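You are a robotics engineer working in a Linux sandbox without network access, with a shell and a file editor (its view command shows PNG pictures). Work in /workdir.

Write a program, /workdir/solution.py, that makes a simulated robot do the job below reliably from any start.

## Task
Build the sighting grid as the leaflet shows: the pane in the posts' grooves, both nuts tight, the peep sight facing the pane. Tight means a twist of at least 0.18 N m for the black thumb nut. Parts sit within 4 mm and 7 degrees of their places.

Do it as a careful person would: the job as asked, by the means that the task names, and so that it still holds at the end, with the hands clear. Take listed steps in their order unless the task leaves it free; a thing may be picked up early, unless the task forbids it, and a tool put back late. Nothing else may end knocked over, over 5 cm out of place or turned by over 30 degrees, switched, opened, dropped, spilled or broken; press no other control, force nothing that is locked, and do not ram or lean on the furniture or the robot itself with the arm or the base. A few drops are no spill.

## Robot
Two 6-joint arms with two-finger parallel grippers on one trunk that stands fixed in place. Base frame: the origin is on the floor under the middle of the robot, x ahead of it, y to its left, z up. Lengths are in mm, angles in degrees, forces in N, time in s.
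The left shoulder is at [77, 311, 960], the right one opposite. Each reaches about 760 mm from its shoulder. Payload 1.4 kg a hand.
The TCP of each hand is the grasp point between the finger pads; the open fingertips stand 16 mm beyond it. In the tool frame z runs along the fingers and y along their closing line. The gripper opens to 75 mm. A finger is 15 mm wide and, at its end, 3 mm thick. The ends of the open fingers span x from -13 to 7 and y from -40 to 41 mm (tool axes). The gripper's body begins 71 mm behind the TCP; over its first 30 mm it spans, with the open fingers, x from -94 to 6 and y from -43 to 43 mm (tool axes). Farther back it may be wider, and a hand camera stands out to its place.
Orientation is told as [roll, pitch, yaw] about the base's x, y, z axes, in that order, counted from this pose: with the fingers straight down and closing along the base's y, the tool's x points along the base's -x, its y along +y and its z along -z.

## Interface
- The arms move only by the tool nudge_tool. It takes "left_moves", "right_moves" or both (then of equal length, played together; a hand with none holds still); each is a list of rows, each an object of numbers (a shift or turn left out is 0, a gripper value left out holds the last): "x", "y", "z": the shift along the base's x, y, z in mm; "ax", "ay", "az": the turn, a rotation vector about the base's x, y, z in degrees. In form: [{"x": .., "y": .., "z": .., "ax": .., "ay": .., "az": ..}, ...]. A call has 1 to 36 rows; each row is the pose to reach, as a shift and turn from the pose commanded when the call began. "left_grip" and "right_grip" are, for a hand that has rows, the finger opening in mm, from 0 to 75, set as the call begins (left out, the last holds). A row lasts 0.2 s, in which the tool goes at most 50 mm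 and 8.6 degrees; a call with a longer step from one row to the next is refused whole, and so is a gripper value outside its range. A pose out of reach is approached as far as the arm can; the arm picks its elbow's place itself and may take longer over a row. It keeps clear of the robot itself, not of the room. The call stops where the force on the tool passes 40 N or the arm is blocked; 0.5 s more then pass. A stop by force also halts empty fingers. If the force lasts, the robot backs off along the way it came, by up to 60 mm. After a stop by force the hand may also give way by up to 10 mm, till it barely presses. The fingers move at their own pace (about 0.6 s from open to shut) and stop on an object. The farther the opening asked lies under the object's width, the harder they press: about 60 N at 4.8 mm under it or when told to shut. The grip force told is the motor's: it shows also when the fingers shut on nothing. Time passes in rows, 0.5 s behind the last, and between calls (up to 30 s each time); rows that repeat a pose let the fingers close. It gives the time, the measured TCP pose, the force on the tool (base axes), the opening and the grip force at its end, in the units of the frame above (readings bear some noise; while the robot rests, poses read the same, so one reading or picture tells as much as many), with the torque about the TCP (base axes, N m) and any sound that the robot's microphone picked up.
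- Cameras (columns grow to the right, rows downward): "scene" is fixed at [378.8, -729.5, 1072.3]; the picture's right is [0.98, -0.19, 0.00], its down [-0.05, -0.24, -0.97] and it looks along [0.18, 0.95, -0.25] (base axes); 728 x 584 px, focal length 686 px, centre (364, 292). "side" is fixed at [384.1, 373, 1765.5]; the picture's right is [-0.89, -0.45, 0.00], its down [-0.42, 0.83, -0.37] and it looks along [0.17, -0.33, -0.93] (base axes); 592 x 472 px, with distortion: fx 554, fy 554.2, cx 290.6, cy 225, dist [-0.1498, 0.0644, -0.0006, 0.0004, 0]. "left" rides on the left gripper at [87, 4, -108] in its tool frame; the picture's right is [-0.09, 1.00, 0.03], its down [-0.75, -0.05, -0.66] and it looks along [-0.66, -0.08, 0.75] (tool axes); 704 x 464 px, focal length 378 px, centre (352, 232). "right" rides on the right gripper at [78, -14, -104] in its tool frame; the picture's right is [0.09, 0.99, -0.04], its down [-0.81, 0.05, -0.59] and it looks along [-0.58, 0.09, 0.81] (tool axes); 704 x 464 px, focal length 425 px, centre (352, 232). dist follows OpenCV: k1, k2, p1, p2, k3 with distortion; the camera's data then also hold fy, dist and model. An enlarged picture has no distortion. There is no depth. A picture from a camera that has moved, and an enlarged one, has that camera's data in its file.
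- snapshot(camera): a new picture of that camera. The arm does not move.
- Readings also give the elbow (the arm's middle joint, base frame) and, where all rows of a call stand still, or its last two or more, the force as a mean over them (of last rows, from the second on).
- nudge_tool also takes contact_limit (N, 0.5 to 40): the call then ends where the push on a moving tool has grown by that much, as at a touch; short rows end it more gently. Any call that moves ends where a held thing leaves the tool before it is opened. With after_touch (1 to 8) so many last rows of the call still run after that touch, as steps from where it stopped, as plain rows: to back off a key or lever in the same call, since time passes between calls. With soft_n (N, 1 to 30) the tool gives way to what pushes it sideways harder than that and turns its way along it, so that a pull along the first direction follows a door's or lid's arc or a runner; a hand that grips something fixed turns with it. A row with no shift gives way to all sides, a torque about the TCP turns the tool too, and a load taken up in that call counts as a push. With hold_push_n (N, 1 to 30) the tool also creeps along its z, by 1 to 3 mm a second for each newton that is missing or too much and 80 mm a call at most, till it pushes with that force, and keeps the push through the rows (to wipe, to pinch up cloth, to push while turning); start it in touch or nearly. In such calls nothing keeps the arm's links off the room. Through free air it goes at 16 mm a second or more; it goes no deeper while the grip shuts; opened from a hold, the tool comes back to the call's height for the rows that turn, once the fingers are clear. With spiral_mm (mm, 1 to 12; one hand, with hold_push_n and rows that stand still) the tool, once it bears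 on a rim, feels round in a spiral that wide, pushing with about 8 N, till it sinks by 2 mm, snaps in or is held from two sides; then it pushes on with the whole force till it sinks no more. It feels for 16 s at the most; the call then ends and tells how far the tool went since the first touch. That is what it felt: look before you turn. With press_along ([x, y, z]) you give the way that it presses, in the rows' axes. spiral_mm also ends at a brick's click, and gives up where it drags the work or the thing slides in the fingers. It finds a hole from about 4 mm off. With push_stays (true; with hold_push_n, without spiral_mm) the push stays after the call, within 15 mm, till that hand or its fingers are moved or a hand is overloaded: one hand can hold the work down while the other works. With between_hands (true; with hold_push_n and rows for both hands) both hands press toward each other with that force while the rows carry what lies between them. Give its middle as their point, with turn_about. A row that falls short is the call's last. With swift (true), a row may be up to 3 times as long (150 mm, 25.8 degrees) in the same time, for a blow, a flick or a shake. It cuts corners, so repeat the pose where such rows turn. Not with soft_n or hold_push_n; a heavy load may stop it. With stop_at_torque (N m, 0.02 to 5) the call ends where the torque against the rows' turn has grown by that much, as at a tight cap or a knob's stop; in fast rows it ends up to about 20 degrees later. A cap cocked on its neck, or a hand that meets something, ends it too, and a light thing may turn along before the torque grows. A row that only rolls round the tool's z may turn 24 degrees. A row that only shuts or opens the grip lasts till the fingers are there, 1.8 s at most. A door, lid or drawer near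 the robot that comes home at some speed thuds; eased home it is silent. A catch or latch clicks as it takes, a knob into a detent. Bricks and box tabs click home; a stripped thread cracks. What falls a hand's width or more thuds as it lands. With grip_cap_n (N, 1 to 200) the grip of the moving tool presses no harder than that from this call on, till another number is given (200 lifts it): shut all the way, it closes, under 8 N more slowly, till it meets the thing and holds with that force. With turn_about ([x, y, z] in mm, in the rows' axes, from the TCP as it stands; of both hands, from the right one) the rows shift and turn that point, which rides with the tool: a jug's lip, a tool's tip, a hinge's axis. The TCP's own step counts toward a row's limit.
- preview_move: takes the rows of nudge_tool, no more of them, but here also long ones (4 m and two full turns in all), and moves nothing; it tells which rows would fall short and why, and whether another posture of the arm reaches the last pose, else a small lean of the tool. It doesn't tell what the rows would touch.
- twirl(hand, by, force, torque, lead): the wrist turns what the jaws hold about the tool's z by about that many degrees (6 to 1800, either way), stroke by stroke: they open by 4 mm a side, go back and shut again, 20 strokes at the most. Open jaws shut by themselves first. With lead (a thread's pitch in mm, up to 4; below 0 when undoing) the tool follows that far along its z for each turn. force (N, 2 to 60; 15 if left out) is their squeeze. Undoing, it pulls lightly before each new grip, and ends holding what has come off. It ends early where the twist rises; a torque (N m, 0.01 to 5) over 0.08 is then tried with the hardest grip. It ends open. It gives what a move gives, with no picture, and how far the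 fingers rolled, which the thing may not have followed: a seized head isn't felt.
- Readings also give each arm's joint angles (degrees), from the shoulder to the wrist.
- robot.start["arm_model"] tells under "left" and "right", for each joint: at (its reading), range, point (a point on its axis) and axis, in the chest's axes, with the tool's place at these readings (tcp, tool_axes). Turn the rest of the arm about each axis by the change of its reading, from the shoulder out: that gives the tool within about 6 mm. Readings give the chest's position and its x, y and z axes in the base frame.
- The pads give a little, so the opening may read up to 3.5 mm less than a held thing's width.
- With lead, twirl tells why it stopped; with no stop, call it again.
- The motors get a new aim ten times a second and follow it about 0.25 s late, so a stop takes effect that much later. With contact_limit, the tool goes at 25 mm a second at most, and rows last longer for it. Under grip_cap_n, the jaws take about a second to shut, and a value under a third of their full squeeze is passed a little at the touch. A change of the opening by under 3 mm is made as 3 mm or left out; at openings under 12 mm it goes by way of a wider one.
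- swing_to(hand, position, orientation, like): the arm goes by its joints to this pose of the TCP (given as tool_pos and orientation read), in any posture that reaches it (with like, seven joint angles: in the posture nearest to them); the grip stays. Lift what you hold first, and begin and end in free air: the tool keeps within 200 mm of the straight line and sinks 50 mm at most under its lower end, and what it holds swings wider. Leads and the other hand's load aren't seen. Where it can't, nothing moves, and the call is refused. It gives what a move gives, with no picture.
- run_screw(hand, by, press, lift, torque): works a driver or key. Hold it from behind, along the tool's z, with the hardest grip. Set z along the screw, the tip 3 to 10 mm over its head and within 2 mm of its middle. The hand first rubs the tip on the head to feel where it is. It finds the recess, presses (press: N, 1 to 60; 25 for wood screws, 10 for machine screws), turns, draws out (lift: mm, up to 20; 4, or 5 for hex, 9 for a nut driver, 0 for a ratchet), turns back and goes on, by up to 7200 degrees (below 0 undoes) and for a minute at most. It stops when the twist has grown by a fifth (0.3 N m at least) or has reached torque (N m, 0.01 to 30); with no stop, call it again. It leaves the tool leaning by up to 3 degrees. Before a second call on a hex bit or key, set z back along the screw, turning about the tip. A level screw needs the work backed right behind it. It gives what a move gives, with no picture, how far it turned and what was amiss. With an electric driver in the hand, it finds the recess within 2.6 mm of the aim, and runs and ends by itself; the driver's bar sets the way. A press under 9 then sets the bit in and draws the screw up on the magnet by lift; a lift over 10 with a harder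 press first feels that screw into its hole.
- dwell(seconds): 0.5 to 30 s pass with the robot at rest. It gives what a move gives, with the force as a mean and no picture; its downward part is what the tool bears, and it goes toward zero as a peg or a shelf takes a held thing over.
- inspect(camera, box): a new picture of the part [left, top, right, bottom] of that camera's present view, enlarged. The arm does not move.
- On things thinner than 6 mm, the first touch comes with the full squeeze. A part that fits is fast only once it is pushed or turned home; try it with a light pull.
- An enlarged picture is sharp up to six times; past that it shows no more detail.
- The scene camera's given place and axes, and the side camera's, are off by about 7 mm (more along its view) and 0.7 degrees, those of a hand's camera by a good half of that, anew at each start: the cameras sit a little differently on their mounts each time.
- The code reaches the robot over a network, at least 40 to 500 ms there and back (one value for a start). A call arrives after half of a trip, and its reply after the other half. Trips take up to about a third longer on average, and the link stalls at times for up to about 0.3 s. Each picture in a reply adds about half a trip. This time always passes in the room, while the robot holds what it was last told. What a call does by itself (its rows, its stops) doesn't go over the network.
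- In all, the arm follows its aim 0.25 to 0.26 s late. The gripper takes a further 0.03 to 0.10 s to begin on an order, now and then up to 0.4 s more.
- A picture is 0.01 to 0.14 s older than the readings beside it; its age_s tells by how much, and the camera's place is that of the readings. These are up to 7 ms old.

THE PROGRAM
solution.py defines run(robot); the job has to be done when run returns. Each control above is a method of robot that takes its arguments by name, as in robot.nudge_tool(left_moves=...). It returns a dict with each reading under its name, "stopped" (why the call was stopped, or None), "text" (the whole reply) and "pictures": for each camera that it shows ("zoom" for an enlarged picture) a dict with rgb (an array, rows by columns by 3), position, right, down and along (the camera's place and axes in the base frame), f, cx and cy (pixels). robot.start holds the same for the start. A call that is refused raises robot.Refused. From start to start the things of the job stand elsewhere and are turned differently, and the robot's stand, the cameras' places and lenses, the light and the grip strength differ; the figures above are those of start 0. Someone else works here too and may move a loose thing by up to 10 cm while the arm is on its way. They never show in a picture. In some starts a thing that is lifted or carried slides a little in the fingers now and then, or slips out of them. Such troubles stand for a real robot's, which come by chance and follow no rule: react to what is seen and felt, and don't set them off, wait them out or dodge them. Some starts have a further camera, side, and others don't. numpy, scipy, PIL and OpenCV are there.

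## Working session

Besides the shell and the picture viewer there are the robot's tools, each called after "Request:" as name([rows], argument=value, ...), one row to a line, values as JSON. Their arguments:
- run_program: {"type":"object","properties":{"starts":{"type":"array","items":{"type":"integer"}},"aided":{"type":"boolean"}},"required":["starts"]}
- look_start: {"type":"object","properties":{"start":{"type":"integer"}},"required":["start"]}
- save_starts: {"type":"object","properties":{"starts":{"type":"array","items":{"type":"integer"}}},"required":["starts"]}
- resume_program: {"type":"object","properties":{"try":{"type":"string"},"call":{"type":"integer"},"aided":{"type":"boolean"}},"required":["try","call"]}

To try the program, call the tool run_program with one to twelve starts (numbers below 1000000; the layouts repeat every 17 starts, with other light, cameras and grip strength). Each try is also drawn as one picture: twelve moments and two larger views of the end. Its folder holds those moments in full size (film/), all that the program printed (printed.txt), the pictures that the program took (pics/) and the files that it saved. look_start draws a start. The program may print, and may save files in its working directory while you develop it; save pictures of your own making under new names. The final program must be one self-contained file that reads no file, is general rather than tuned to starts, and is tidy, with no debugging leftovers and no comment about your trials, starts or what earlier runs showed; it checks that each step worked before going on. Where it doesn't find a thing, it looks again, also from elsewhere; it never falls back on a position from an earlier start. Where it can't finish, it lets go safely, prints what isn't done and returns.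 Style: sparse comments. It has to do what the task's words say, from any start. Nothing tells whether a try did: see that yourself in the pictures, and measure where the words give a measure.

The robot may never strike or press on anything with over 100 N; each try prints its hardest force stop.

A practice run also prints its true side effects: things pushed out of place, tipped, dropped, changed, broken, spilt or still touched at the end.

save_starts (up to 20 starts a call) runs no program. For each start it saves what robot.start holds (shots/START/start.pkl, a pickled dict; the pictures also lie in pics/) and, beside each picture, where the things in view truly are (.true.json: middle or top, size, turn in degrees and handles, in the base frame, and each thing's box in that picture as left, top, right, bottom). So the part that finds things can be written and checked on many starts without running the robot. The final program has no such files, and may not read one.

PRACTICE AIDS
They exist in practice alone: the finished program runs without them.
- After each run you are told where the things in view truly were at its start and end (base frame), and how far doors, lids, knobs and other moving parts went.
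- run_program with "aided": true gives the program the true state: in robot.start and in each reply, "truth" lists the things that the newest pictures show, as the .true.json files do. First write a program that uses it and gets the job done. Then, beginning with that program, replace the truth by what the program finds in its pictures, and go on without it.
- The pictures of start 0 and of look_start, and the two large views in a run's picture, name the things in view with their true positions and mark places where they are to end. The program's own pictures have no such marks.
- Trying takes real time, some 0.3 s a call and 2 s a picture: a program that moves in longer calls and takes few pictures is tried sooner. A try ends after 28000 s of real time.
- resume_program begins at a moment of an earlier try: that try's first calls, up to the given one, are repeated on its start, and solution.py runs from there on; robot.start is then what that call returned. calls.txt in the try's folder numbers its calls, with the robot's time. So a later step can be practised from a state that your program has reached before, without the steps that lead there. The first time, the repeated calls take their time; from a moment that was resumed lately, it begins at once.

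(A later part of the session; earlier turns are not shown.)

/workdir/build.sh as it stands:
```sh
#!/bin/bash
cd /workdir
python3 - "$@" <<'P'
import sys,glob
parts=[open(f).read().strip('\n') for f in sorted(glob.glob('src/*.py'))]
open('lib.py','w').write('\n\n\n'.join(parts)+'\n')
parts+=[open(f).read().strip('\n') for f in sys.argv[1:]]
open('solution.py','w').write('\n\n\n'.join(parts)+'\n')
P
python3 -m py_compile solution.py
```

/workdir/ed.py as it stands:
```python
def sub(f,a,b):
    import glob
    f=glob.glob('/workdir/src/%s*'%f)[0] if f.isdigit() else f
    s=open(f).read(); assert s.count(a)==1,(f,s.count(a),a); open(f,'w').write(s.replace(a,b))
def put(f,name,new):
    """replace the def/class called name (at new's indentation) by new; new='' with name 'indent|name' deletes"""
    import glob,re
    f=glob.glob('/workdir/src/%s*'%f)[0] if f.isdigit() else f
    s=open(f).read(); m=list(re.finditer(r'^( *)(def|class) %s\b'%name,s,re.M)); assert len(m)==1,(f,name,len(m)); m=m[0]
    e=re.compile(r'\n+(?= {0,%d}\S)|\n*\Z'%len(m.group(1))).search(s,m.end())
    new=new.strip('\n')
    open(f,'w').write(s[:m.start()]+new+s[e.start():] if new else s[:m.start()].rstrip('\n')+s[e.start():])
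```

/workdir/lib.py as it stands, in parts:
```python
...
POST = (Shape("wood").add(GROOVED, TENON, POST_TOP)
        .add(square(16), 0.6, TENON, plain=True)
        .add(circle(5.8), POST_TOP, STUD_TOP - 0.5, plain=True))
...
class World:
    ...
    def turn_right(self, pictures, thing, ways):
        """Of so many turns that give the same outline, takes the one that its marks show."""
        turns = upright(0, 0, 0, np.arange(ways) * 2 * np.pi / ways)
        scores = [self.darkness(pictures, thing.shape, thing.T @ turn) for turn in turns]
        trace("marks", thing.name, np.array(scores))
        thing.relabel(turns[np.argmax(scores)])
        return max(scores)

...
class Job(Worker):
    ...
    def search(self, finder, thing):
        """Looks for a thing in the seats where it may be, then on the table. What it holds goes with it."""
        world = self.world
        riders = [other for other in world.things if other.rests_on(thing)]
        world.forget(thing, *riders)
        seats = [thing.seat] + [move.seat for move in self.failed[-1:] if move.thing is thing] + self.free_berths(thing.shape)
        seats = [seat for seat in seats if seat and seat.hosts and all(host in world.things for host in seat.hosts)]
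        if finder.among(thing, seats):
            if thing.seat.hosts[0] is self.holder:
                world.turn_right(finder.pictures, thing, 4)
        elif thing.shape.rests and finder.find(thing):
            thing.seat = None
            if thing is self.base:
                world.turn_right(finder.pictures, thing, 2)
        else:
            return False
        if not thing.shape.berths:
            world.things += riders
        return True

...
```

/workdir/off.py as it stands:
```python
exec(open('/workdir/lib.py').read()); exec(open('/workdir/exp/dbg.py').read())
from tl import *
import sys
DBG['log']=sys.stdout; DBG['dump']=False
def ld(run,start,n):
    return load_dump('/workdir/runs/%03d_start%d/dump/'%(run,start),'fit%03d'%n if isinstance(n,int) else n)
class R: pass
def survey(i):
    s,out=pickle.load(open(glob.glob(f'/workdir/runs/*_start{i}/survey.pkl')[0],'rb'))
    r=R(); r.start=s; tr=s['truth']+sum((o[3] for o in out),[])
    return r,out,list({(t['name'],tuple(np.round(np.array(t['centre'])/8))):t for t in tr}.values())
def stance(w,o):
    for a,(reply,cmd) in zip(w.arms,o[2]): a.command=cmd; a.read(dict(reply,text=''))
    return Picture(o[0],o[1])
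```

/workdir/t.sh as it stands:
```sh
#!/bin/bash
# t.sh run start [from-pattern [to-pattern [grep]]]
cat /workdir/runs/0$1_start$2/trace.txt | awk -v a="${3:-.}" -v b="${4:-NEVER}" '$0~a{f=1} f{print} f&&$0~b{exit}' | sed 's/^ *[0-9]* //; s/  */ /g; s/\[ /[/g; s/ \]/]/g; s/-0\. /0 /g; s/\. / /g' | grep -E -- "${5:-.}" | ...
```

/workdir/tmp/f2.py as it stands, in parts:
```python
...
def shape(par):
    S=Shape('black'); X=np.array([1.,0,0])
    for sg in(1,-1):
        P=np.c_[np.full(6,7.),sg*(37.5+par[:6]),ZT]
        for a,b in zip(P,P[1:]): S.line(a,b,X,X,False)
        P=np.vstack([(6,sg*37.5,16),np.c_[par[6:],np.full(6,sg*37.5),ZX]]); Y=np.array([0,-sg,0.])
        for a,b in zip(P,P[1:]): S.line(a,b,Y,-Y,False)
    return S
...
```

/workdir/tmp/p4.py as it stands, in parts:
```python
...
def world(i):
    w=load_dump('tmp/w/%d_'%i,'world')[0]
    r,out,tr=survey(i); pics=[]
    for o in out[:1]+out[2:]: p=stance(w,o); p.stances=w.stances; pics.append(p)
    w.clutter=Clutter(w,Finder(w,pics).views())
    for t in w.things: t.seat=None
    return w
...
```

```bash
cd /workdir && python3 - <<'E'
from ed import *
sub('90','''            if thing is self.base:
                world.turn_right(finder.pictures, thing, 2)
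''','''            if thing.shape.marks:
                world.turn_right(finder.pictures, thing, 4 if thing.shape is POST else 2)
''')
E
./build.sh exp/dbg.py; export OMP_NUM_THREADS=1 OPENBLAS_NUM_THREADS=1
for k in 0 1; do (cat tmp/p5.py; echo "
for i in range($k,17,2): print(i,sim(job_of(i,True)),flush=True)") | python3 - > tmp/o$k.txt 2>&1 & done; wait; cat tmp/o[01].txt
```

```text
0 11 base 6/0 0 0 1 1 1 1 0 1 2 1 1
0 rail> 1.3r30 TOWl[ -2. -57.][503.  29.]-89 post 0.8r70 post> 3.7r70 post 0.9r55 pane 4.3l65 rail 6.8r-34L nut 0.6l50 Sl50/125 nut 0.6r50 Sr55/120 stem 0.6l45 peep 1.2l30
2 11 base 3/0 0 0 1 1 1 0 1 0 1 1 1
2 post 0.3l50 post 0.5r30 pane 0.5l40 rail 0.8r45 nut 0.6l40 Sl0/230 nut 0.6r40 Sr20/150 stem 0.4l30 peep 1.1r50
4 11 base 4/0 0 2 1 1 1 1 1 1 1 1 2
4 post 1.6r65 post 0.5r55 pane 2.4r60 rail 1.5r50 nut 0.8r50 Sl60/85 nut 0.6r50 Sr45/130 stem 0.5r40 peep 1.1r25
6 11 base 2/0 0 1 2 3 2 1 2 2 2 2 2
6 post 0.9l75 post 0.4r50 pane 4.3r75 rail 4.1r45L nut 0.8l50 Sl60/90 nut 0.8r45 Sr50/115 stem 0.5r50 peep 1.3l50
8 11 base 6/0 0 1 1 1 1 1 1 1 1 2 1
8 peep> 1.0l40 post 0.3l25 post 0.4l40 pane 1.2l45 rail 0.7l35 nut 0.5l50 Sl0/230 nut 0.6l50 Sl40/145 stem 0.7l35 peep 0.8l35
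10 11 base 2/0 0 1 1 1 1 2 1 0 1 2 2
10 peep> 1.3r40 post 0.6r55 post 0.6r35 pane 2.5l60 rail 1.0r45 nut 0.5l45 Sl35/130 nut 0.6r40 Sr35/145 stem 0.4l40 peep 0.9r35
12 11 base 5/0 0 0 2 2 2 1 1 0 2 1 2
12 post 0.3r45 post 0.3r30 pane 0.7l45 rail 1.3r30 nut 0.6l40 Sl25/150 nut 0.9r-19 Sr5/225 stem 0.4r35 peep 1.2l10
14 11 base 3/0 0 1 2 1 2 2 1 1 1 1 2
14 post> 3.2l40 post 0.5l45 post 0.4r45 pane 2.3r40 rail 1.0l50 nut 0.6r50 Sl35/130 nut 0.6r40 Sr55/120 stem 0.5l40 peep 1.4l35
16 11 base 8/0 0 1 0 1 1 1 1 1 1 2 2
16 post 0.2r30 post 0.3r35 pane 0.3r40 rail 0.6r35 nut 0.5r25 Sr0/235 nut 0.6r25 Sr5/225 stem 0.6r40 peep 1.6r5
1 11 base 4/0 0 2 1 1 0 1 2 2 1 1 1
1 post 0.4l35 post 0.5l45 pane 0.6r40 rail 0.8r40 nut 0.6l50 Sl30/145 nut 0.6r35 Sr10/215 stem 0.4l30 peep 1.1r50
3 11 base 2/0 0 1 1 2 2 1 1 2 1 1 2
3 rail 3.3r40L TOWl[10. -1.][213. 155.]-10 post 0.4l35 post 0.2l45 pane 0.3l25 rail 0.6l25 nut 0.5l40 Sl0/235 nut 2.7r50L Sl0/225 stem 0.4l30 peep 1.2l-4
5 11 base 4/0 0 1 1 2 1 1 1 1 1 2 2
5 post 0.6l45 post 0.3l40 pane 0.5r40 rail 0.7r40 nut 0.5r35 Sr0/230 nut 0.6r50 Sl10/175 stem 1.0r45 peep 4.6l30
7 11 base 4/0 0 1 1 1 1 1 1 1 1 1 1
7 post 0.8l-19 post 0.3r55 pane 0.6r40 rail 0.8l30 nut 0.5l40 Sl5/225 nut 0.6r50 Sr10/205 stem 2.3r-9 peep 0.9l35
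9 11 base 8/0 0 1 1 1 1 1 2 1 1 1 2
9 post 0.3l60 post 0.4r45 pane 0.5r40 rail 0.7r45 nut 0.6r45 Sr40/110 nut 0.5r40 Sr5/225 stem 0.8r45 peep 1.6l50
11 11 base 3/0 0 3 2 1 2 3 3 2 3 3 3
11 nut> 2.2l45 post 0.3l45 post 0.4r70 pane 4.0l80 rail 1.1l50 nut 0.6l50 Sl50/135 nut 0.6r50 Sr45/120 stem 0.5l45 peep 1.0l50
13 11 base 5/0 0 1 3 3 3 1 2 1 3 1 2
13 nut> 1.1l40 post 0.4l40 post 0.8r70 pane 2.2r60 rail 1.3r50 nut 0.6l45 Sl45/130 nut 0.6r50 Sr50/135 stem 0.5l45 peep 0.9l35
15 11 base 6/0 0 2 1 2 2 1 2 1 1 1 2
15 post 0.4l35 post 0.9l40 pane 2.6l60 rail 0.8l40 nut 0.5l50 Sl10/205 nut 0.6l50 Sl45/110 stem> 6.7l30 stem 1.3l55 peep 1.3l30
```

Request:
run_program(starts=[3,51,12,5,7,14,18,19], aided=true)

```text
start 3: the program ran to its end; ended at 1307 s after 655 calls; force stops 0; side effects: none; picture: runs/039_start3/film.png
truly, at the start (base frame, mm): grid frame base middle [370.0, 143.0, 757.0], turned -89.0 degrees; grooved post middle [469.0, -97.0, 828.0], turned -126.0 degrees; grooved post middle [419.0, -60.0, 828.0], turned 66.0 degrees; grid pane middle [330.0, 298.0, 804.0], turned 176.0 degrees; top rail middle [218.0, 142.0, 753.0], turned -85.0 degrees; sight stem middle [369.0, 355.0, 772.0], turned 40.0 degrees; peep sight middle [223.0, 341.0, 768.0], turned 115.0 degrees; black thumb nut middle [175.0, 119.0, 754.0], turned 167.0 degrees; black thumb nut middle [267.0, -72.0, 754.0], turned 112.0 degrees; brass column middle [409.0, -214.0, 823.0], turned -58.0 degrees; pane holder middle [330.0, 296.0, 758.0], turned 86.0 degrees; prism arm middle [233.0, -255.0, 760.0], turned -51.0 degrees; column holder middle [409.0, -214.0, 760.0], turned -58.0 degrees; lucida board middle [380.0, -442.0, 774.0], turned -68.0 degrees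; wooden palm middle [402.0, 452.0, 793.0], turned -91.0 degrees; thick thumb middle [355.0, 527.0, 774.0], turned -102.0 degrees
truly, at the end (base frame, mm): grid frame base middle [369.0, 142.0, 757.0], turned -89.0 degrees; grooved post middle [415.0, 217.0, 829.0], turned -91.0 degrees; grooved post middle [419.0, 70.0, 830.0], turned 89.0 degrees; grid pane middle [418.0, 143.0, 822.0], turned 92.0 degrees; top rail middle [418.0, 143.0, 885.0], turned -88.0 degrees; sight stem middle [317.0, 141.0, 778.0], turned -88.0 degrees; peep sight middle [317.0, 141.0, 816.0], turned 92.0 degrees; black thumb nut middle [419.0, 70.0, 901.0], turned 61.0 degrees; black thumb nut middle [415.0, 217.0, 901.0], turned 167.0 degrees; wooden palm middle [402.0, 452.0, 793.0], turned -91.0 degrees; thick thumb middle [355.0, 527.0, 774.0], turned -102.0 degrees; lucida board middle [380.0, -442.0, 774.0], turned -68.0 degrees; pane holder middle [330.0, 296.0, 758.0], turned 86.0 degrees; prism arm middle [233.0, -255.0, 760.0], turned -51.0 degrees; brass column middle [409.0, -214.0, 823.0], turned -58.0 degrees; column holder middle [409.0, -214.0, 760.0], turned -58.0 degrees
The sighting grid is built and both nuts are tight. clock 1306

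start 51: the program ran to its end; ended at 1386 s after 737 calls; force stops 0; side effects: none; picture: runs/039_start51/film.png
truly, at the start (base frame, mm): grid frame base middle [539.0, 59.0, 749.0], turned -96.0 degrees; grooved post middle [606.0, -118.0, 820.0], turned -169.0 degrees; grooved post middle [544.0, -116.0, 820.0], turned -94.0 degrees; grid pane middle [571.0, 233.0, 796.0], turned 169.0 degrees; top rail middle [371.0, 13.0, 745.0], turned -90.0 degrees; sight stem middle [490.0, 365.0, 764.0], turned -43.0 degrees; peep sight middle [364.0, 237.0, 760.0], turned 82.0 degrees; black thumb nut middle [419.0, -115.0, 746.0], turned -179.0 degrees; black thumb nut middle [338.0, -178.0, 746.0], turned 132.0 degrees; prism arm middle [376.0, -285.0, 752.0], turned -49.0 degrees; post holder middle [544.0, -116.0, 748.0], turned 89.0 degrees; brass column middle [591.0, -319.0, 815.0], turned -47.0 degrees; pane holder middle [571.0, 231.0, 750.0], turned 79.0 degrees; column holder middle [591.0, -319.0, 752.0], turned -47.0 degrees; thick thumb middle [415.0, 448.0, 766.0], turned -78.0 degrees
truly, at the end (base frame, mm): grid frame base middle [495.0, 85.0, 749.0], turned -77.0 degrees; grooved post middle [559.0, 23.0, 822.0], turned 101.0 degrees; grooved post middle [524.0, 168.0, 822.0], turned -79.0 degrees; grid pane middle [541.0, 95.0, 814.0], turned 104.0 degrees; top rail middle [542.0, 96.0, 877.0], turned -77.0 degrees; sight stem middle [444.0, 73.0, 770.0], turned -76.0 degrees; peep sight middle [444.0, 73.0, 808.0], turned 105.0 degrees; black thumb nut middle [559.0, 23.0, 893.0], turned 166.0 degrees; black thumb nut middle [524.0, 168.0, 893.0], turned 160.0 degrees; thick thumb middle [415.0, 448.0, 766.0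], turned -78.0 degrees; prism arm middle [376.0, -285.0, 752.0], turned -49.0 degrees; wooden palm middle [540.0, 460.0, 785.0], turned -147.0 degrees; lucida board middle [514.0, -506.0, 766.0], turned -62.0 degrees; wrist stand middle [521.0, 572.0, 769.0], turned -48.0 degrees; brass column middle [591.0, -319.0, 815.0], turned -47.0 degrees; column holder middle [591.0, -319.0, 752.0], turned -47.0 degrees
The sighting grid is built and both nuts are tight. clock 1386

start 12: the program ran to its end; ended at 1063 s after 607 calls; force stops 0; side effects: none; picture: runs/039_start12/film.png
truly, at the start (base frame, mm): grid frame base middle [403.0, -57.0, 761.0], turned -91.0 degrees; grooved post middle [343.0, -262.0, 832.0], turned -66.0 degrees; grooved post middle [404.0, -249.0, 832.0], turned -175.0 degrees; grid pane middle [363.0, 111.0, 808.0], turned -15.0 degrees; top rail middle [520.0, -83.0, 757.0], turned -95.0 degrees; sight stem middle [295.0, 41.0, 776.0], turned -37.0 degrees; peep sight middle [305.0, 244.0, 772.0], turned -150.0 degrees; black thumb nut middle [226.0, -166.0, 758.0], turned -51.0 degrees; black thumb nut middle [271.0, -81.0, 758.0], turned 158.0 degrees; pane holder middle [364.0, 113.0, 762.0], turned -105.0 degrees; post holder middle [404.0, -249.0, 760.0], turned -78.0 degrees; thick thumb middle [348.0, 296.0, 778.0], turned -77.0 degrees; wooden palm middle [446.0, 261.0, 797.0], turned -79.0 degrees; brass column middle [465.0, -357.0, 827.0], turned -36.0 degrees; prism arm middle [268.0, -410.0, 764.0], turned -116.0 degrees; column holder middle [465.0, -357.0, 764.0], turned -36.0 degrees
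truly, at the end (base frame, mm): grid frame base middle [403.0, -57.0, 761.0], turned -91.0 degrees; grooved post middle [452.0, 17.0, 833.0], turned -93.0 degrees; grooved post middle [450.0, -131.0, 833.0], turned 86.0 degrees; grid pane middle [451.0, -57.0, 826.0], turned -91.0 degrees; top rail middle [451.0, -57.0, 889.0], turned -90.0 degrees; sight stem middle [351.0, -56.0, 782.0], turned -91.0 degrees; peep sight middle [351.0, -56.0, 820.0], turned 90.0 degrees; black thumb nut middle [450.0, -131.0, 905.0], turned -106.0 degrees; black thumb nut middle [452.0, 16.0, 905.0], turned 162.0 degrees; prism arm middle [268.0, -410.0, 764.0], turned -116.0 degrees; wrist stand middle [359.0, 513.0, 781.0], turned -48.0 degrees; thick thumb middle [348.0, 296.0, 778.0], turned -77.0 degrees; brass column middle [465.0, -357.0, 827.0], turned -36.0 degrees; lucida board middle [374.0, -627.0, 778.0], turned -88.0 degrees; wooden palm middle [446.0, 261.0, 797.0], turned -79.0 degrees; column holder middle [465.0, -357.0, 764.0], turned -36.0 degrees
The sighting grid is built and both nuts are tight. clock 1062

start 5: the program ran to its end; ended at 1500 s after 877 calls; force stops 0; side effects: none; picture: runs/039_start5/film.png
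truly, at the start (base frame, mm): grid frame base middle [484.0, -19.0, 756.0], turned 84.0 degrees; grooved post middle [432.0, 143.0, 827.0], turned -167.0 degrees; grooved post middle [494.0, 144.0, 827.0], turned -167.0 degrees; grid pane middle [561.0, -221.0, 803.0], turned -34.0 degrees; top rail middle [362.0, -21.0, 752.0], turned -97.0 degrees; sight stem middle [289.0, 165.0, 771.0], turned 36.0 degrees; peep sight middle [503.0, 199.0, 767.0], turned 19.0 degrees; black thumb nut middle [353.0, -212.0, 753.0], turned 76.0 degrees; black thumb nut middle [390.0, -290.0, 753.0], turned -73.0 degrees; brass column middle [523.0, -349.0, 822.0], turned -137.0 degrees; pane holder middle [562.0, -220.0, 757.0], turned -124.0 degrees; column holder middle [523.0, -349.0, 759.0], turned -137.0 degrees; prism arm middle [317.0, -436.0, 759.0], turned -43.0 degrees; thick thumb middle [404.0, 292.0, 773.0], turned -134.0 degrees; long finger joint middle [470.0, 676.0, 780.0], turned -110.0 degrees; wooden palm middle [524.0, 296.0, 792.0], turned -134.0 degrees
truly, at the end (base frame, mm): grid frame base middle [484.0, -19.0, 756.0], turned 83.0 degrees; grooved post middle [428.0, -87.0, 828.0], turned 81.0 degrees; grooved post middle [445.0, 60.0, 828.0], turned -99.0 degrees; grid pane middle [437.0, -14.0, 821.0], turned 83.0 degrees; top rail middle [436.0, -13.0, 884.0], turned -96.0 degrees; sight stem middle [536.0, -25.0, 777.0], turned -7.0 degrees; peep sight middle [536.0, -25.0, 815.0], turned 82.0 degrees; black thumb nut middle [428.0, -87.0, 900.0], turned 38.0 degrees; black thumb nut middle [445.0, 60.0, 900.0], turned -80.0 degrees; prism arm middle [317.0, -436.0, 759.0], turned -43.0 degrees; thick thumb middle [404.0, 292.0, 773.0],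 turned -134.0 degrees; brass column middle [523.0, -349.0, 822.0], turned -137.0 degrees; lucida board middle [452.0, -594.0, 773.0], turned -56.0 degrees; column holder middle [523.0, -349.0, 759.0], turned -137.0 degrees; wooden palm middle [524.0, 296.0, 792.0], turned -134.0 degrees; long finger joint middle [470.0, 676.0, 780.0], turned -110.0 degrees
Setback: the nut is not where it was.
Setback: the nut doesn't get tight.
The sighting grid is built and both nuts are tight. clock 1499

start 7: the program ran to its end; ended at 1112 s after 657 calls; force stops 0; side effects: none; picture: runs/039_start7/film.png
truly, at the start (base frame, mm): grid frame base middle [396.0, 36.0, 751.0], turned -88.0 degrees; grooved post middle [296.0, 198.0, 823.0], turned 118.0 degrees; grooved post middle [351.0, 227.0, 823.0], turned 128.0 degrees; grid pane middle [369.0, -145.0, 798.0], turned 18.0 degrees; top rail middle [227.0, -53.0, 748.0], turned -92.0 degrees; sight stem middle [502.0, -51.0, 767.0], turned -175.0 degrees; peep sight middle [237.0, 108.0, 762.0], turned -130.0 degrees; black thumb nut middle [281.0, -18.0, 748.0], turned -54.0 degrees; black thumb nut middle [509.0, -119.0, 748.0], turned 70.0 degrees; prism arm middle [240.0, -384.0, 755.0], turned -23.0 degrees; brass column middle [429.0, -377.0, 817.0], turned -101.0 degrees; column holder middle [429.0, -377.0, 754.0], turned -101.0 degrees; lucida board middle [412.0, -565.0, 768.0], turned -85.0 degrees; post holder middle [351.0, 227.0, 751.0], turned -62.0 degrees; thick thumb middle [332.0, 343.0, 768.0], turned -38.0 degrees; wooden palm middle [464.0, 356.0, 788.0], turned -59.0 degrees
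truly, at the end (base frame, mm): grid frame base middle [396.0, 36.0, 751.0], turned -88.0 degrees; grooved post middle [442.0, 112.0, 824.0], turned -91.0 degrees; grooved post middle [447.0, -36.0, 824.0], turned 89.0 degrees; grid pane middle [445.0, 39.0, 816.0], turned 92.0 degrees; top rail middle [444.0, 39.0, 880.0], turned -88.0 degrees; sight stem middle [345.0, 34.0, 773.0], turned -176.0 degrees; peep sight middle [345.0, 34.0, 810.0], turned -86.0 degrees; black thumb nut middle [442.0, 112.0, 895.0], turned 26.0 degrees; black thumb nut middle [447.0, -36.0, 895.0], turned 41.0 degrees; brass column middle [429.0, -377.0, 817.0], turned -101.0 degrees; prism arm middle [240.0, -384.0, 755.0], turned -23.0 degrees; thick thumb middle [332.0, 343.0, 768.0], turned -38.0 degrees; wrist stand middle [357.0, 575.0, 771.0], turned -117.0 degrees; column holder middle [429.0, -377.0, 754.0], turned -101.0 degrees; lucida board middle [412.0, -565.0, 768.0], turned -85.0 degrees; wooden palm middle [464.0, 356.0, 788.0], turned -59.0 degrees
Setback: the pane is not where it was.
The sighting grid is built and both nuts are tight. clock 1112

start 14: the program ran to its end; ended at 1393 s after 835 calls; force stops 0; side effects: none; picture: runs/039_start14/film.png
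truly, at the start (base frame, mm): grid frame base middle [455.0, -41.0, 755.0], turned -84.0 degrees; grooved post middle [350.0, 101.0, 827.0], turned 101.0 degrees; grooved post middle [412.0, 104.0, 827.0], turned 82.0 degrees; grid pane middle [446.0, -245.0, 802.0], turned 9.0 degrees; top rail middle [296.0, -78.0, 752.0], turned -81.0 degrees; sight stem middle [461.0, 185.0, 771.0], turned -16.0 degrees; peep sight middle [465.0, 231.0, 766.0], turned 114.0 degrees; black thumb nut middle [282.0, 99.0, 752.0], turned 172.0 degrees; black thumb nut middle [276.0, -204.0, 752.0], turned -13.0 degrees; wrist stand middle [377.0, 534.0, 775.0], turned -125.0 degrees; pane holder middle [445.0, -244.0, 756.0], turned -81.0 degrees; wooden palm middle [437.0, 343.0, 792.0], turned -95.0 degrees; thick thumb middle [355.0, 274.0, 772.0], turned -110.0 degrees; long finger joint middle [408.0, 646.0, 780.0], turned -98.0 degrees; brass column middle [432.0, -375.0, 821.0], turned -115.0 degrees; column holder middle [432.0, -375.0, 758.0], turned -115.0 degrees
truly, at the end (base frame, mm): grid frame base middle [456.0, -41.0, 755.0], turned -85.0 degrees; grooved post middle [497.0, 37.0, 828.0], turned -87.0 degrees; grooved post middle [510.0, -111.0, 828.0], turned 93.0 degrees; grid pane middle [503.0, -37.0, 820.0], turned 96.0 degrees; top rail middle [504.0, -37.0, 884.0], turned -84.0 degrees; sight stem middle [404.0, -46.0, 777.0], turned -85.0 degrees; peep sight middle [405.0, -47.0, 814.0], turned 94.0 degrees; black thumb nut middle [510.0, -111.0, 899.0], turned 63.0 degrees; black thumb nut middle [497.0, 37.0, 899.0], turned -5.0 degrees; brass column middle [432.0, -375.0, 821.0], turned -115.0 degrees; prism arm middle [312.0, -448.0, 759.0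], turned -48.0 degrees; wrist stand middle [377.0, 534.0, 775.0], turned -125.0 degrees; column holder middle [432.0, -375.0, 758.0], turned -115.0 degrees; wooden palm middle [437.0, 343.0, 792.0], turned -95.0 degrees; thick thumb middle [355.0, 274.0, 772.0], turned -110.0 degrees; lucida board middle [426.0, -615.0, 772.0], turned -61.0 degrees
Setback: the nut is not where it was.
The sighting grid is built and both nuts are tight. clock 1392

start 18: the program ran to its end; ended at 1223 s after 662 calls; force stops 0; side effects: none; picture: runs/039_start18/film.png
truly, at the start (base frame, mm): grid frame base middle [432.0, 0.0, 756.0], turned -97.0 degrees; grooved post middle [365.0, 156.0, 828.0], turned 165.0 degrees; grooved post middle [427.0, 152.0, 828.0], turned 9.0 degrees; grid pane middle [448.0, -192.0, 803.0], turned -16.0 degrees; top rail middle [263.0, -72.0, 753.0], turned -90.0 degrees; sight stem middle [257.0, 134.0, 772.0], turned 79.0 degrees; peep sight middle [230.0, 59.0, 767.0], turned -57.0 degrees; black thumb nut middle [342.0, -300.0, 753.0], turned 54.0 degrees; black thumb nut middle [228.0, -233.0, 753.0], turned -17.0 degrees; pane holder middle [448.0, -190.0, 757.0], turned -106.0 degrees; post holder middle [427.0, 152.0, 756.0], turned -93.0 degrees; brass column middle [451.0, -377.0, 822.0], turned -85.0 degrees; prism arm middle [257.0, -380.0, 760.0], turned -130.0 degrees; wooden palm middle [454.0, 304.0, 793.0], turned -126.0 degrees; thick thumb middle [280.0, 362.0, 773.0], turned -73.0 degrees; column holder middle [451.0, -377.0, 759.0], turned -85.0 degrees
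truly, at the end (base frame, mm): grid frame base middle [431.0, 0.0, 756.0], turned -98.0 degrees; grooved post middle [489.0, 66.0, 829.0], turned -100.0 degrees; grooved post middle [468.0, -80.0, 829.0], turned 79.0 degrees; grid pane middle [479.0, -6.0, 821.0], turned 82.0 degrees; top rail middle [479.0, -7.0, 885.0], turned -98.0 degrees; sight stem middle [380.0, 7.0, 778.0], turned 171.0 degrees; peep sight middle [380.0, 7.0, 815.0], turned -101.0 degrees; black thumb nut middle [468.0, -80.0, 900.0], turned 87.0 degrees; black thumb nut middle [489.0, 66.0, 900.0], turned 47.0 degrees; thick thumb middle [280.0, 362.0, 773.0], turned -73.0 degrees; prism arm middle [257.0, -380.0, 760.0], turned -130.0 degrees; wrist stand middle [328.0, 510.0, 776.0], turned -78.0 degrees; brass column middle [451.0, -377.0, 822.0], turned -85.0 degrees; column holder middle [451.0, -377.0, 759.0], turned -85.0 degrees; lucida board middle [406.0, -591.0, 773.0], turned -96.0 degrees; wooden palm middle [454.0, 304.0, 793.0], turned -126.0 degrees
The sighting grid is built and both nuts are tight. clock 1222

start 19: the program ran to its end; ended at 1153 s after 637 calls; force stops 0; side effects: none; picture: runs/039_start19/film.png
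truly, at the start (base frame, mm): grid frame base middle [411.0, 34.0, 752.0], turned -90.0 degrees; grooved post middle [462.0, -119.0, 824.0], turned -168.0 degrees; grooved post middle [405.0, -144.0, 824.0], turned -66.0 degrees; grid pane middle [473.0, 188.0, 799.0], turned 169.0 degrees; top rail middle [239.0, 134.0, 749.0], turned -82.0 degrees; sight stem middle [457.0, 285.0, 768.0], turned 122.0 degrees; peep sight middle [227.0, 264.0, 763.0], turned -80.0 degrees; black thumb nut middle [242.0, -100.0, 749.0], turned 42.0 degrees; black thumb nut middle [229.0, -42.0, 749.0], turned -146.0 degrees; pane holder middle [473.0, 186.0, 753.0], turned 79.0 degrees; thick thumb middle [375.0, 384.0, 769.0], turned -134.0 degrees; post holder middle [405.0, -144.0, 752.0], turned 114.0 degrees; wooden palm middle [420.0, 417.0, 789.0], turned -69.0 degrees; brass column middle [423.0, -297.0, 818.0], turned -39.0 degrees; column holder middle [423.0, -297.0, 755.0], turned -39.0 degrees; prism arm middle [261.0, -343.0, 756.0], turned -78.0 degrees
truly, at the end (base frame, mm): grid frame base middle [411.0, 34.0, 752.0], turned -90.0 degrees; grooved post middle [459.0, 108.0, 825.0], turned -92.0 degrees; grooved post middle [459.0, -40.0, 825.0], turned 87.0 degrees; grid pane middle [459.0, 34.0, 817.0], turned 90.0 degrees; top rail middle [459.0, 34.0, 881.0], turned -90.0 degrees; sight stem middle [359.0, 34.0, 774.0], turned 90.0 degrees; peep sight middle [358.0, 34.0, 811.0], turned -90.0 degrees; black thumb nut middle [459.0, 108.0, 896.0], turned 157.0 degrees; black thumb nut middle [459.0, -40.0, 896.0], turned 120.0 degrees; thick thumb middle [375.0, 384.0, 769.0], turned -134.0 degrees; wooden palm middle [420.0, 417.0, 789.0], turned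 -69.0 degrees; lucida board middle [341.0, -533.0, 769.0], turned -68.0 degrees; prism arm middle [261.0, -343.0, 756.0], turned -78.0 degrees; brass column middle [423.0, -297.0, 818.0], turned -39.0 degrees; wrist stand middle [386.0, 599.0, 772.0], turned -97.0 degrees; column holder middle [423.0, -297.0, 755.0], turned -39.0 degrees
The sighting grid is built and both nuts are tight. clock 1152
```

```bash
cd /workdir; cat src/85_screw.py; ./t.sh 39 5 . NEVER 'SETBACK|=====|STEP|stroke|twist|twirl|TEXT|screw|tight' | sed -n 1,140p | cut -c1-170
```

```text
class Screwing:
    """Runs a thumb nut down its stud in strokes of a tilted hand, and tightens it."""

    STEP = 5 * DEG
    TWIST = 0.22
    SEATED = POST_TOP + RAIL_HEIGHT - STUD_TOP

    def __init__(self, worker, nut):
        self.worker, self.world, self.nut, self.post = worker, worker.world, nut, nut.seat.hosts[0]
        ways = [self.stroke(arm, tilt * DEG) for arm in self.world.arms for tilt in range(0, 61, 5)]
        _, self.arm, self.grasps = max(ways, key=lambda way: way[0])
        if len(self.grasps) < 6:
            raise Setback(f"no hand has room to turn the {nut.name}")

    def stroke(self, arm, tilt):
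        """The best unbroken clockwise run of grasps with this tilt, and its merit."""
        grasps = np.array([grasp(0, 4.5, -azimuth, tilt) for azimuth in np.arange(0, 3.5 * np.pi, self.STEP)])
        q, cost = strain(arm, shifted(self.nut.T, np.outer((2, -self.gap), UP))[:, None] @ grasps)
        space, cost = Space(self.world, arm, [self.nut, self.post], True), cost.max(0)
        cost[space.clearance(q[1], 48) < 1.5] = np.inf
        best = 0.0, arm, []
        for limit in (1.8, 2.4, 3.5, 6):
            runs, count = ndimage.label(cost < limit)
            for run in (grasps[runs == k + 1][1:-1] for k in range(count)):
                best = max(best, (len(run) * np.cos(tilt / 1.5) / (2 + limit), arm, run), key=lambda way: way[0])
        return best

    def path(self, rise):
        return self.arm.inverse(upright(*self.nut.place + rise * UP, yaw_of(self.nut.T)) @ self.grasps)[0]

    @property
    def gap(self):
        return self.nut.seat.heights(self.nut)[0] - self.SEATED

    def look(self):
        self.nut.loosen(spread((0.1, 0.1, 0.6), (0.2, 0.2, 0)))
        self.worker.unsettle(self.post)
        pictures = [self.world.snapshot(self.arm.side)]
        self.world.fit(pictures, self.nut, self.post, *(thing for thing in self.world.things if thing.shape in (RAIL, BASE)))
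        if self.world.agreement(pictures, self.nut) < 0.2:
            raise Setback(f"the {self.nut.name} is not where it was")

    def turn(self):
        """Makes one stroke, and tells whether the twist rose."""
        try:
            self.arm.glide(self.path(-0.5)[1:], turn=7.5, wait=5, settle=0, stop_at_torque=0.15, **self.arm.gripping(0, 20))
        except Stopped as stop:
            return "torque" in str(stop)
        return False

    def go_back(self, first):
        path = self.path(1)
        here = norm(path - self.arm.q).argmin()
        way = path[np.linspace(here, first, abs(here - first) + 1).round().astype(int)]
        self.arm.glide(way, 40, 13, wait=3, settle=1, swift=True, **self.arm.gripping(48))
        self.look()

    def nudge(self, first, press):
        """Turns on slowly by a few steps, and tells the twist that the motors then give."""
        self.arm.glide(self.path(0)[first + 1:first + 4], turn=1.5, wait=3, settle=5, press=-press * UP, relax=False)
        twist = self.arm.twist(self.nut.place)
        trace(" nudge", press, round(twist, 2), self.arm.reply[self.arm.side + "_ft_torque"], self.arm.reply[self.arm.side + "_gripper_force"])
        self.arm.relax()
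        self.go_back(first)
        return twist

    def tighten(self):
        """Turns with a firm grip, bearing down to hold the base, until the twist is well over that of the empty hand."""
        first, twists = len(self.grasps) // 3, []
        self.go_back(first)
        friction = self.nudge(first, 0)
        for _ in range(4):
            self.arm.jaws(0, 52)
            if not 22 < self.arm.opening < 28:
                raise Setback(f"the fingers missed the {self.nut.name}")
            twists.append(self.nudge(first, 9) - friction)
            if len(twists) > 1 and np.mean(twists[-2:]) > self.TWIST:
                return True
        return False

    def run(self):
        worker, arm = self.worker, self.arm
        trace("===== screw", arm.side, "tilt", int(np.arccos(-self.grasps[0][2, 2]) / DEG + .5), "arc", len(self.grasps) * 5, "clock", arm.reply["clock"])
        worker.park(self.world.other(arm))
        worker.travel(arm, self.path(30)[0], 48)
        self.world.locate(arm.side)
        arm.slide(arm.forward(self.path(0)[0]))
        for _ in range(int(10 * 2 * np.pi / (self.STEP * (len(self.grasps) - 1)))):
            resisted = self.turn()
            trace(" stroke", resisted, round(self.gap, 1), arm.opening, arm.reply[arm.side + "_ft_torque"])
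            if self.gap < (4 if resisted else -0.5):
                if self.tighten():
                    arm.slide(backed_off(arm.T, 50))
                    worker.unsettle(self.post.parent, by=4)
                    self.world.fit(worker.pictures_of(arm, self.post.middle, 350), *self.world.resting)
                    return
                if resisted:
                    break
            self.go_back(0)
        raise Setback(f"the {self.nut.name} doesn't get tight")
STEP 1 clock 51.5
===== post in socket 1 left 0.6 tilt 45 clock 51.5
STEP 2 clock 132.7
===== post in socket 2 left 0.3 tilt 40 clock 132.7
STEP 3 clock 181.9
===== pane in the grooves right 0.5 tilt 40 clock 181.9
STEP 4 clock 248.1
===== rail on the posts right 0.7 tilt 40 clock 248.1
STEP 5 clock 304.8
===== nut on stud 1 right 0.5 tilt 34 clock 304.8
STEP 6 clock 355.8
===== screw right tilt 0 arc 230 clock 355.8
 stroke False 6.5 24.8 [-0.02, 0.0, 0.01]
 stroke False 6.0 25.1 [-0.04, 0.04, 0.05]
 stroke False 5.4 24.7 [-0.09, 0.06, 0.01]
 stroke False 5.1 25.1 [-0.04, 0.07, 0.02]
 stroke False 4.8 24.7 [-0.04, 0.04, 0.0]
 stroke False 4.4 25.1 [-0.04, 0.03, 0.03]
 stroke False 3.8 24.8 [-0.08, 0.06, 0.05]
 stroke False 3.1 25.1 [-0.05, 0.04, 0.01]
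 stroke False 2.5 24.7 [-0.1, 0.04, -0.01]
TEXT ['stopped in row 29 (right hand): the torque grew by the amount asked; the commanded pose is now the measured one']
 stroke True 1.9 24.6 [-0.02, 0.01, 0.03]
STEP 7 clock 583.2
===== nut on stud 2 right 0.6 tilt 49 clock 583.2
SETBACK the nut is not where it was
STEP 8 clock 645.3
===== nut on stud 2 left 0.6 tilt 50 clock 645.3
STEP 9 clock 722.4
===== screw left tilt 10 arc 205 clock 722.4
 stroke False 6.5 0.0 [0.01, 0.02, 0.01]
 stroke False 6.3 25.0 [-0.07, -0.01, 0.04]
 stroke False 5.9 25.3 [-0.08, 0.04, 0.0]
 stroke False 5.6 24.8 [-0.07, 0.05, 0.03]
 stroke False 5.2 25.0 [0.01, 0.04, 0.0]
 stroke False 4.5 25.3 [-0.02, 0.03, 0.02]
 stroke False 4.0 24.9 [-0.09, 0.0, 0.02]
 stroke False 3.6 24.8 [0.06, 0.05, 0.04]
 stroke False 3.1 25.1 [0.02, 0.0, -0.01]
 stroke False 2.5 24.8 [0.04, 0.05, -0.02]
 stroke False 2.0 25.1 [-0.06, -0.04, -0.03]
TEXT ['stopped in row 8 (left hand): the torque grew by the amount asked; the commanded pose is now the measured one']
 stroke True 1.5 25.2 [-0.04, -0.03, 0.05]
SETBACK the nut doesn't get tight
STEP 10 clock 1036.7
===== screw left tilt 10 arc 220 clock 1014.5
TEXT ['stopped in row 22 (left hand): the torque grew by the amount asked; the commanded pose is now the measured one']
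 stroke True 0.4 24.8 [-0.1, 0.02, 0.03]
STEP 11 clock 1099.5
===== stem in the base right 1.0 tilt 44 clock 1099.5
STEP 12 clock 1221.0
===== peep sight on the table left 4.9 tilt 29 clock 1221.0
STEP 13 clock 1258.2
===== peep sight on the stem right 1.2 tilt 45 clock 1258.2
```

```bash
cd /workdir && for s in 3 51 12 5 7 14 18 19; do echo "== $s"; ./t.sh 39 $s . NEVER 'nudge|stroke True|= screw' | sed 's/\[.*\]//' | tr '\n' '|' | sed 's/=====/\n/g; s/nudge //g' | cut -c1-220; echo; done;  for s in 4 8 9 10 11 13 15 16; do ./t.sh 36 $s . NEVER 'nudge|stroke True|= screw' | sed 's/\[.*\]//' | tr '\n' '|' | sed 's/=====/\n/g; s/nudge //g' | cut -c1-220; done; ./t.sh 39 5 'stroke True 1.5' 'STEP 11' 'nudge|fit .* (nut|all)' | head -30
```

```text
== 3

 screw left tilt 0 arc 235 clock 512.2| stroke True 1.1 24.8 | 0 0.07  0.0| 9 0.41  47.3| 9 0.53  48.0|
 screw left tilt 5 arc 225 clock 810.2| stroke True 2.1 24.5 | 0 0.08  0.0| 9 0.37  47.6| 9 0.45  46.4|

== 51

 screw left tilt 30 arc 150 clock 495.9| stroke True 1.3 24.5 | 0 0.1  0.1| 9 0.43  45.6| 9 0.45  43.9|
 screw left tilt 45 arc 95 clock 818.7| stroke True 0.0 25.1 | 0 0.11  0.0| 9 0.24  45.9| 9 0.39  47.9| 9 0.44  46.3|

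== 12

 screw left tilt 20 arc 155 clock 354.3| stroke True 2.3 24.9 | 0 0.1  0.1| 9 0.45  47.2| 9 0.51  47.4|
 screw right tilt 5 arc 225 clock 663.6| stroke True 2.2 24.6 | 0 0.08  0.1| 9 0.37  46.8| 9 0.55  48.2|

== 5

 screw right tilt 0 arc 230 clock 355.8| stroke True 1.9 24.6 | 0 0.02  0.1| 9 0.45  49.8| 9 0.46  48.0|
 screw left tilt 10 arc 205 clock 722.4| stroke True 1.5 25.2 | 0 0.05  0.2| 9 0.08  50.7| 9 0.08  50.0| 9 0.08  51.2| 9 0.07  49.7|
 screw left tilt 10 arc 220 clock 1014.5| stroke True 0.4 24.8 | 0 0.06  0.0| 9 0.37  49.9| 9 0.4  46.7|

== 7

 screw left tilt 5 arc 225 clock 433.2| stroke True 2.6 25.2 | 0 0.05  0.1| 9 0.31  47.9| 9 0.34  49.7|
 screw right tilt 10 arc 205 clock 726.7| stroke True 0.7 24.6 | 0 0.11  0.0| 9 0.49  49.6| 9 0.54  50.2|

== 14

 screw left tilt 45 arc 140 clock 411.1| stroke True 0.3 25.1 |
 screw left tilt 40 arc 140 clock 704.7| stroke True -0.1 24.6 | 0 0.07  0.0| 9 0.44  55.9| 9 0.55  56.0|
 screw right tilt 20 arc 155 clock 846.2| stroke True 0.1 24.6 | 0 0.1  0.0| 9 0.4  55.9| 9 0.52  56.1|

== 18

 screw left tilt 30 arc 140 clock 456.8| stroke True 1.0 24.4 | 0 0.06  0.1| 9 0.38  49.8| 9 0.4  50.1|
 screw right tilt 10 arc 195 clock 783.5| stroke True 1.8 24.4 | 0 0.07  0.1| 9 0.47  50.0| 9 0.33  49.9|

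== 19

 screw left tilt 0 arc 230 clock 416.2| stroke True 2.4 24.6 | 0 0.06  0.0| 9 0.46  57.1| 9 0.59  56.6|
 screw right tilt 20 arc 155 clock 702.7| stroke True 1.0 24.9 | 0 0.07  0.0| 9 0.47  57.3| 9 0.48  57.0|


 screw left tilt 60 arc 90 clock 438.6| stroke True 0.1 25.1 | 0 0.11  0.0| 9 0.4  55.1| 9 0.55  54.7|
 screw right tilt 45 arc 130 clock 917.3| stroke True 0.5 25.1 | 0 0.09  0.0| 9 0.3  54.5| 9 0.56  55.5|

 screw left tilt 0 arc 230 clock 513.9| stroke True 0.8 24.8 | 0 0.04  0.0| 9 0.38  59.1| 9 0.5  59.0|
 screw left tilt 35 arc 150 clock 816.2| stroke True 2.5 25.1 | 0 0.1  0.0| 9 0.43  59.0| 9 0.58  59.1|

 screw right tilt 40 arc 110 clock 461.5| stroke True 0.4 25.2 | 0 0.08  0.1| 9 0.45  60.6| 9 0.51  60.0|
 screw right tilt 5 arc 225 clock 840.0| stroke True 1.7 24.8 | 0 0.05  0.1| 9 0.38  60.0| 9 0.52  60.1|

 screw left tilt 35 arc 135 clock 392.1| stroke True 1.3 24.5 | 0 0.07  0.2| 9 0.44  59.0| 9 0.44  58.8|
 screw right tilt 25 arc 140 clock 724.5| stroke True 1.7 24.8 | 0 0.07  0.2| 9 0.43  59.1| 9 0.62  58.6|

 screw left tilt 45 arc 135 clock 558.1| stroke True 1.0 24.6 | 0 0.09  0.0| 9 0.45  54.5| 9 0.52  54.0|
 screw right tilt 55 arc 130 clock 976.9| stroke True 0.6 24.8 | 0 0.1  0.0| 9 0.31  54.1| 9 0.36  53.6|

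 screw left tilt 40 arc 130 clock 615.3| stroke True 1.3 25.2 | 0 0.11  0.0| 9 0.43  54.0| 9 0.56  53.9|
 screw right tilt 40 arc 135 clock 1027.5| stroke True 1.3 25.2 | 0 0.11  0.0| 9 0.44  53.9| 9 0.56  53.5|

 screw left tilt 10 arc 215 clock 366.6| stroke True 0.8 25.1 | 0 0.05  0.0| 9 0.36  50.2| 9 0.51  49.8|
 screw left tilt 45 arc 110 clock 744.3| stroke True 0.3 24.4 | 0 0.13  0.0| 9 0.46  49.7| 9 0.33  49.8|

 screw right tilt 0 arc 235 clock 385.6| stroke True 0.3 24.6 | 0 0.05  0.1| 9 0.37  52.1| 9 0.41  51.6|
 screw right tilt 5 arc 225 clock 656.9| stroke True 0.5 24.8 | 0 0.07  0.1| 9 0.37  52.1| 9 0.52  51.8|
 fit 277 all left nut 0.72 post 0.79 base 0.67 rail 0.78
 nudge 0 0.05 [0.05, 0.06, 0.06] 0.2
 fit 278 all left nut 0.73 post 0.93 base 0.64 rail 0.81
 nudge 9 0.08 [0.15, -0.01, 0.08] 50.7
 fit 279 all left nut 0.65 post 0.77 base 0.76 rail 0.81
 nudge 9 0.08 [0.04, 0.04, 0.06] 50.0
 fit 280 all left nut 0.69 post 0.77 base 0.73 rail 0.83
 nudge 9 0.08 [0.17, 0.06, 0.08] 51.2
 fit 281 all left nut 0.68 post 0.82 base 0.70 rail 0.83
 nudge 9 0.07 [0.17, 0.01, 0.09] 49.7
 fit 282 all left nut 0.74 post 0.78 base 0.73 rail 0.83
 fit 283 all right base 0.60 lder 0.64 lder 0.59 post 0.61 post 0.73 pane 0.52 rail 0.45 nut 0.77 stem 0.75 ight 0.59 nut 0.67
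 fit 284 all right base 0.48 lder 0.64 lder 0.71 post 0.51 post 0.76 pane 0.35 rail 0.42 nut 0.71 ight 0.54 nut 0.72
 fit 285 all left base 0.54 lder 0.71 lder 0.86 post 0.75 post 0.62 pane 0.37 rail 0.69 nut 0.64 stem 0.55 ight 0.64 nut 0.67
 fit 286 all left base 0.51 lder 0.46 lder 0.58 post 0.74 post 0.41 pane 0.52 rail 0.27 nut 0.67 ight 0.59 nut 0.74
 fit 287 all scene base 0.64 lder 0.60 lder 0.66 post 0.43 post 0.51 pane 0.54 rail 0.49 nut 0.60 ight 0.40 nut 0.60
 fit 288 all left base 0.64 lder 0.60 lder 0.91 post 0.74 post 0.37 pane 0.76 rail 0.64 nut 0.64 stem 0.68 nut 0.70
 fit 289 all side base 0.61 lder 0.75 lder 0.60 post 0.84 post 0.36 pane 0.37 rail 0.44 nut 0.52 stem 0.39 ight 0.42 nut 0.59
 fit 290 all right base 0.64 lder 0.64 post 0.69 pane 0.47 rail 0.48 nut 0.71 stem 0.64
 fit 291 all right base 0.77 lder 0.71 post 0.39 post 0.61 rail 0.59 nut 0.65 stem 0.53 ight 0.47 nut 0.69
 fit 292 all left base 0.62 lder 0.69 post 0.71 pane 0.47 rail 0.41 stem 0.67 ight 0.63 nut 0.79
 fit 293 all left base 0.56 lder 0.18 lder 0.58 post 0.42 rail 0.35 stem 0.72 ight 0.57 nut 0.64
 fit 294 all right base 0.52 lder 0.46 post 0.38 nut 0.64 stem 0.51
 fit 295 all left base 0.52 lder 0.62 post 0.42 ight 0.53
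 fit 296 all right base 0.54 lder 0.59
 fit 297 all scene base 0.68 lder 0.64 lder 0.66 post 0.42 post 0.45 pane 0.55 rail 0.51 nut 0.61 ight 0.45 nut 0.60 base 0.60 lder 0.75 lder 0.59 pos
 fit 298 all left base 0.65 lder 0.65 rail 0.91 stem 0.60 ight 0.58 nut 0.64
 fit 299 all left nut 0.61 post 0.93 base 0.87 rail 0.72
 nudge 0 0.06 [0.07, 0.04, 0.07] 0.0
 fit 300 all left nut 0.69 post 0.94 base 0.91 rail 0.64
```

```bash
cd /workdir && ./t.sh 39 14 '= screw' 'SETBACK' | tail -12; ./t.sh 39 14 'SETBACK' '= screw' 'confirm|guess|SURVEY|=====' | tr '\n' '|'; echo; grep -n 'nut\|base' runs/039_start14/truth.txt | head -30; ./t.sh 39 7 '= pane' 'SURVEY' | grep -v ' all ' | head -30; grep 'pane' runs/039_start7/truth.txt | head -5
```

```text
 fit 214 all left nut 0.64 post 0.76 rail 0.84
 stroke False 1.3 24.9 [-0.04, -0.06, 0.08]
 fit 215 all left nut 0.63 post 0.91 rail 0.83
 stroke False 1.0 25.1 [0.01, 0.04, 0.0]
 fit 216 all left nut 0.66 post 0.90 rail 0.76
 stroke False 0.7 24.9 [0.11, 0.09, 0.0]
 fit 217 all left nut 0.64 post 0.92 rail 0.61
TEXT ['stopped in row 8 (left hand): the torque grew by the amount asked; the commanded pose is now the measured one']
ANCHOR stopped in row 8 (left hand): the torque grew by the amount asked; the commanded pose is now the measured one []
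 stroke True 0.3 25.1 [-0.01, -0.03, 0.0]
 fit 218 all left nut 0.13 post 0.92 rail 0.69
SETBACK the nut is not where it was
confirm base 0.65|confirm pane holder 0.75|confirm post holder 0.69|confirm post 0.55|confirm post 0.71|confirm pane 0.36|confirm rail 0.67|confirm nut 0.7|confirm nut 0.65|confirm stem 0.67|confirm peep sight 0.65|SURVEY [] base 3/0 0 2 3 1 1 3 1 2 1 2 3|===== screw left tilt 40 arc 140 clock 704.7|
1:2  grid frame base [455.0, -41.0, 755.0] -84.0 0
8:2  black thumb nut [282.0, 99.0, 752.0] 172.0 0
9:2  black thumb nut [276.0, -204.0, 752.0] -13.0 0
37:185  black thumb nut [276.0, -203.0, 767.0] -14.0 0
38:186  black thumb nut [494.0, 39.0, 928.0] 24.0 1
39:190  black thumb nut [496.0, 38.0, 917.0] 24.0 1
40:194  black thumb nut [496.0, 37.0, 915.0] 23.0 1
42:196  black thumb nut [496.0, 36.0, 905.0] 23.0 0
43:205  black thumb nut [496.0, 37.0, 903.0] 68.0 0
44:211  black thumb nut [496.0, 37.0, 901.0] -18.0 0
45:216  black thumb nut [495.0, 37.0, 899.0] 32.0 0
47:236  black thumb nut [497.0, 37.0, 899.0] 1.0 0
48:243  black thumb nut [280.0, 98.0, 765.0] 171.0 1
49:244  black thumb nut [510.0, -113.0, 928.0] 87.0 0
50:250  black thumb nut [510.0, -112.0, 915.0] 87.0 1
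51:252  black thumb nut [511.0, -111.0, 916.0] 88.0 1
52:254  black thumb nut [510.0, -111.0, 905.0] 87.0 0
53:265  black thumb nut [510.0, -111.0, 903.0] 56.0 0
54:269  black thumb nut [510.0, -111.0, 901.0] 176.0 0
55:274  black thumb nut [510.0, -112.0, 899.0] 144.0 0
===== pane in the grooves right 0.6 tilt 40 clock 186.8
 fit 200 inger ri:79/0.40 ri:79/0.39 [-0.1 0 0 0 0 -0.1]
 fit 201 pane ri:124/0.31 [0 0 0 0 0 0.]
 fit 202 pane ri:168/0.25 [0 0.1 -0.1 0 0 0.]
 fit 203 pane ri:168/0.29 [0 0.1 0 0 0 0.]
 fit 204 pane ri:168/0.29 [5.5 3 -0.3 0.6 0 -0.2]
SETBACK the pane is not where it was
FREE 1 clock 201.5
confirm base 0.66
confirm pane holder 0.65
confirm post holder 0.75
confirm post 0.58
confirm post 0.56
confirm pane 0.49
confirm rail 0.72
confirm nut 0.64
confirm nut 0.66
confirm stem 0.53
confirm peep sight 0.57
SURVEY [] base 3/0 0 1 0 1 0 1 1 1 1 1 1
2  grid pane [369.0, -145.0, 798.0] 18.0 2
2  pane holder [368.0, -143.0, 752.0] -72.0 0
223  grid pane [365.0, -146.0, 832.0] 18.0 2
230  grid pane [413.0, 35.0, 937.0] 92.0 1
235  grid pane [446.0, 38.0, 931.0] 92.0 0
```

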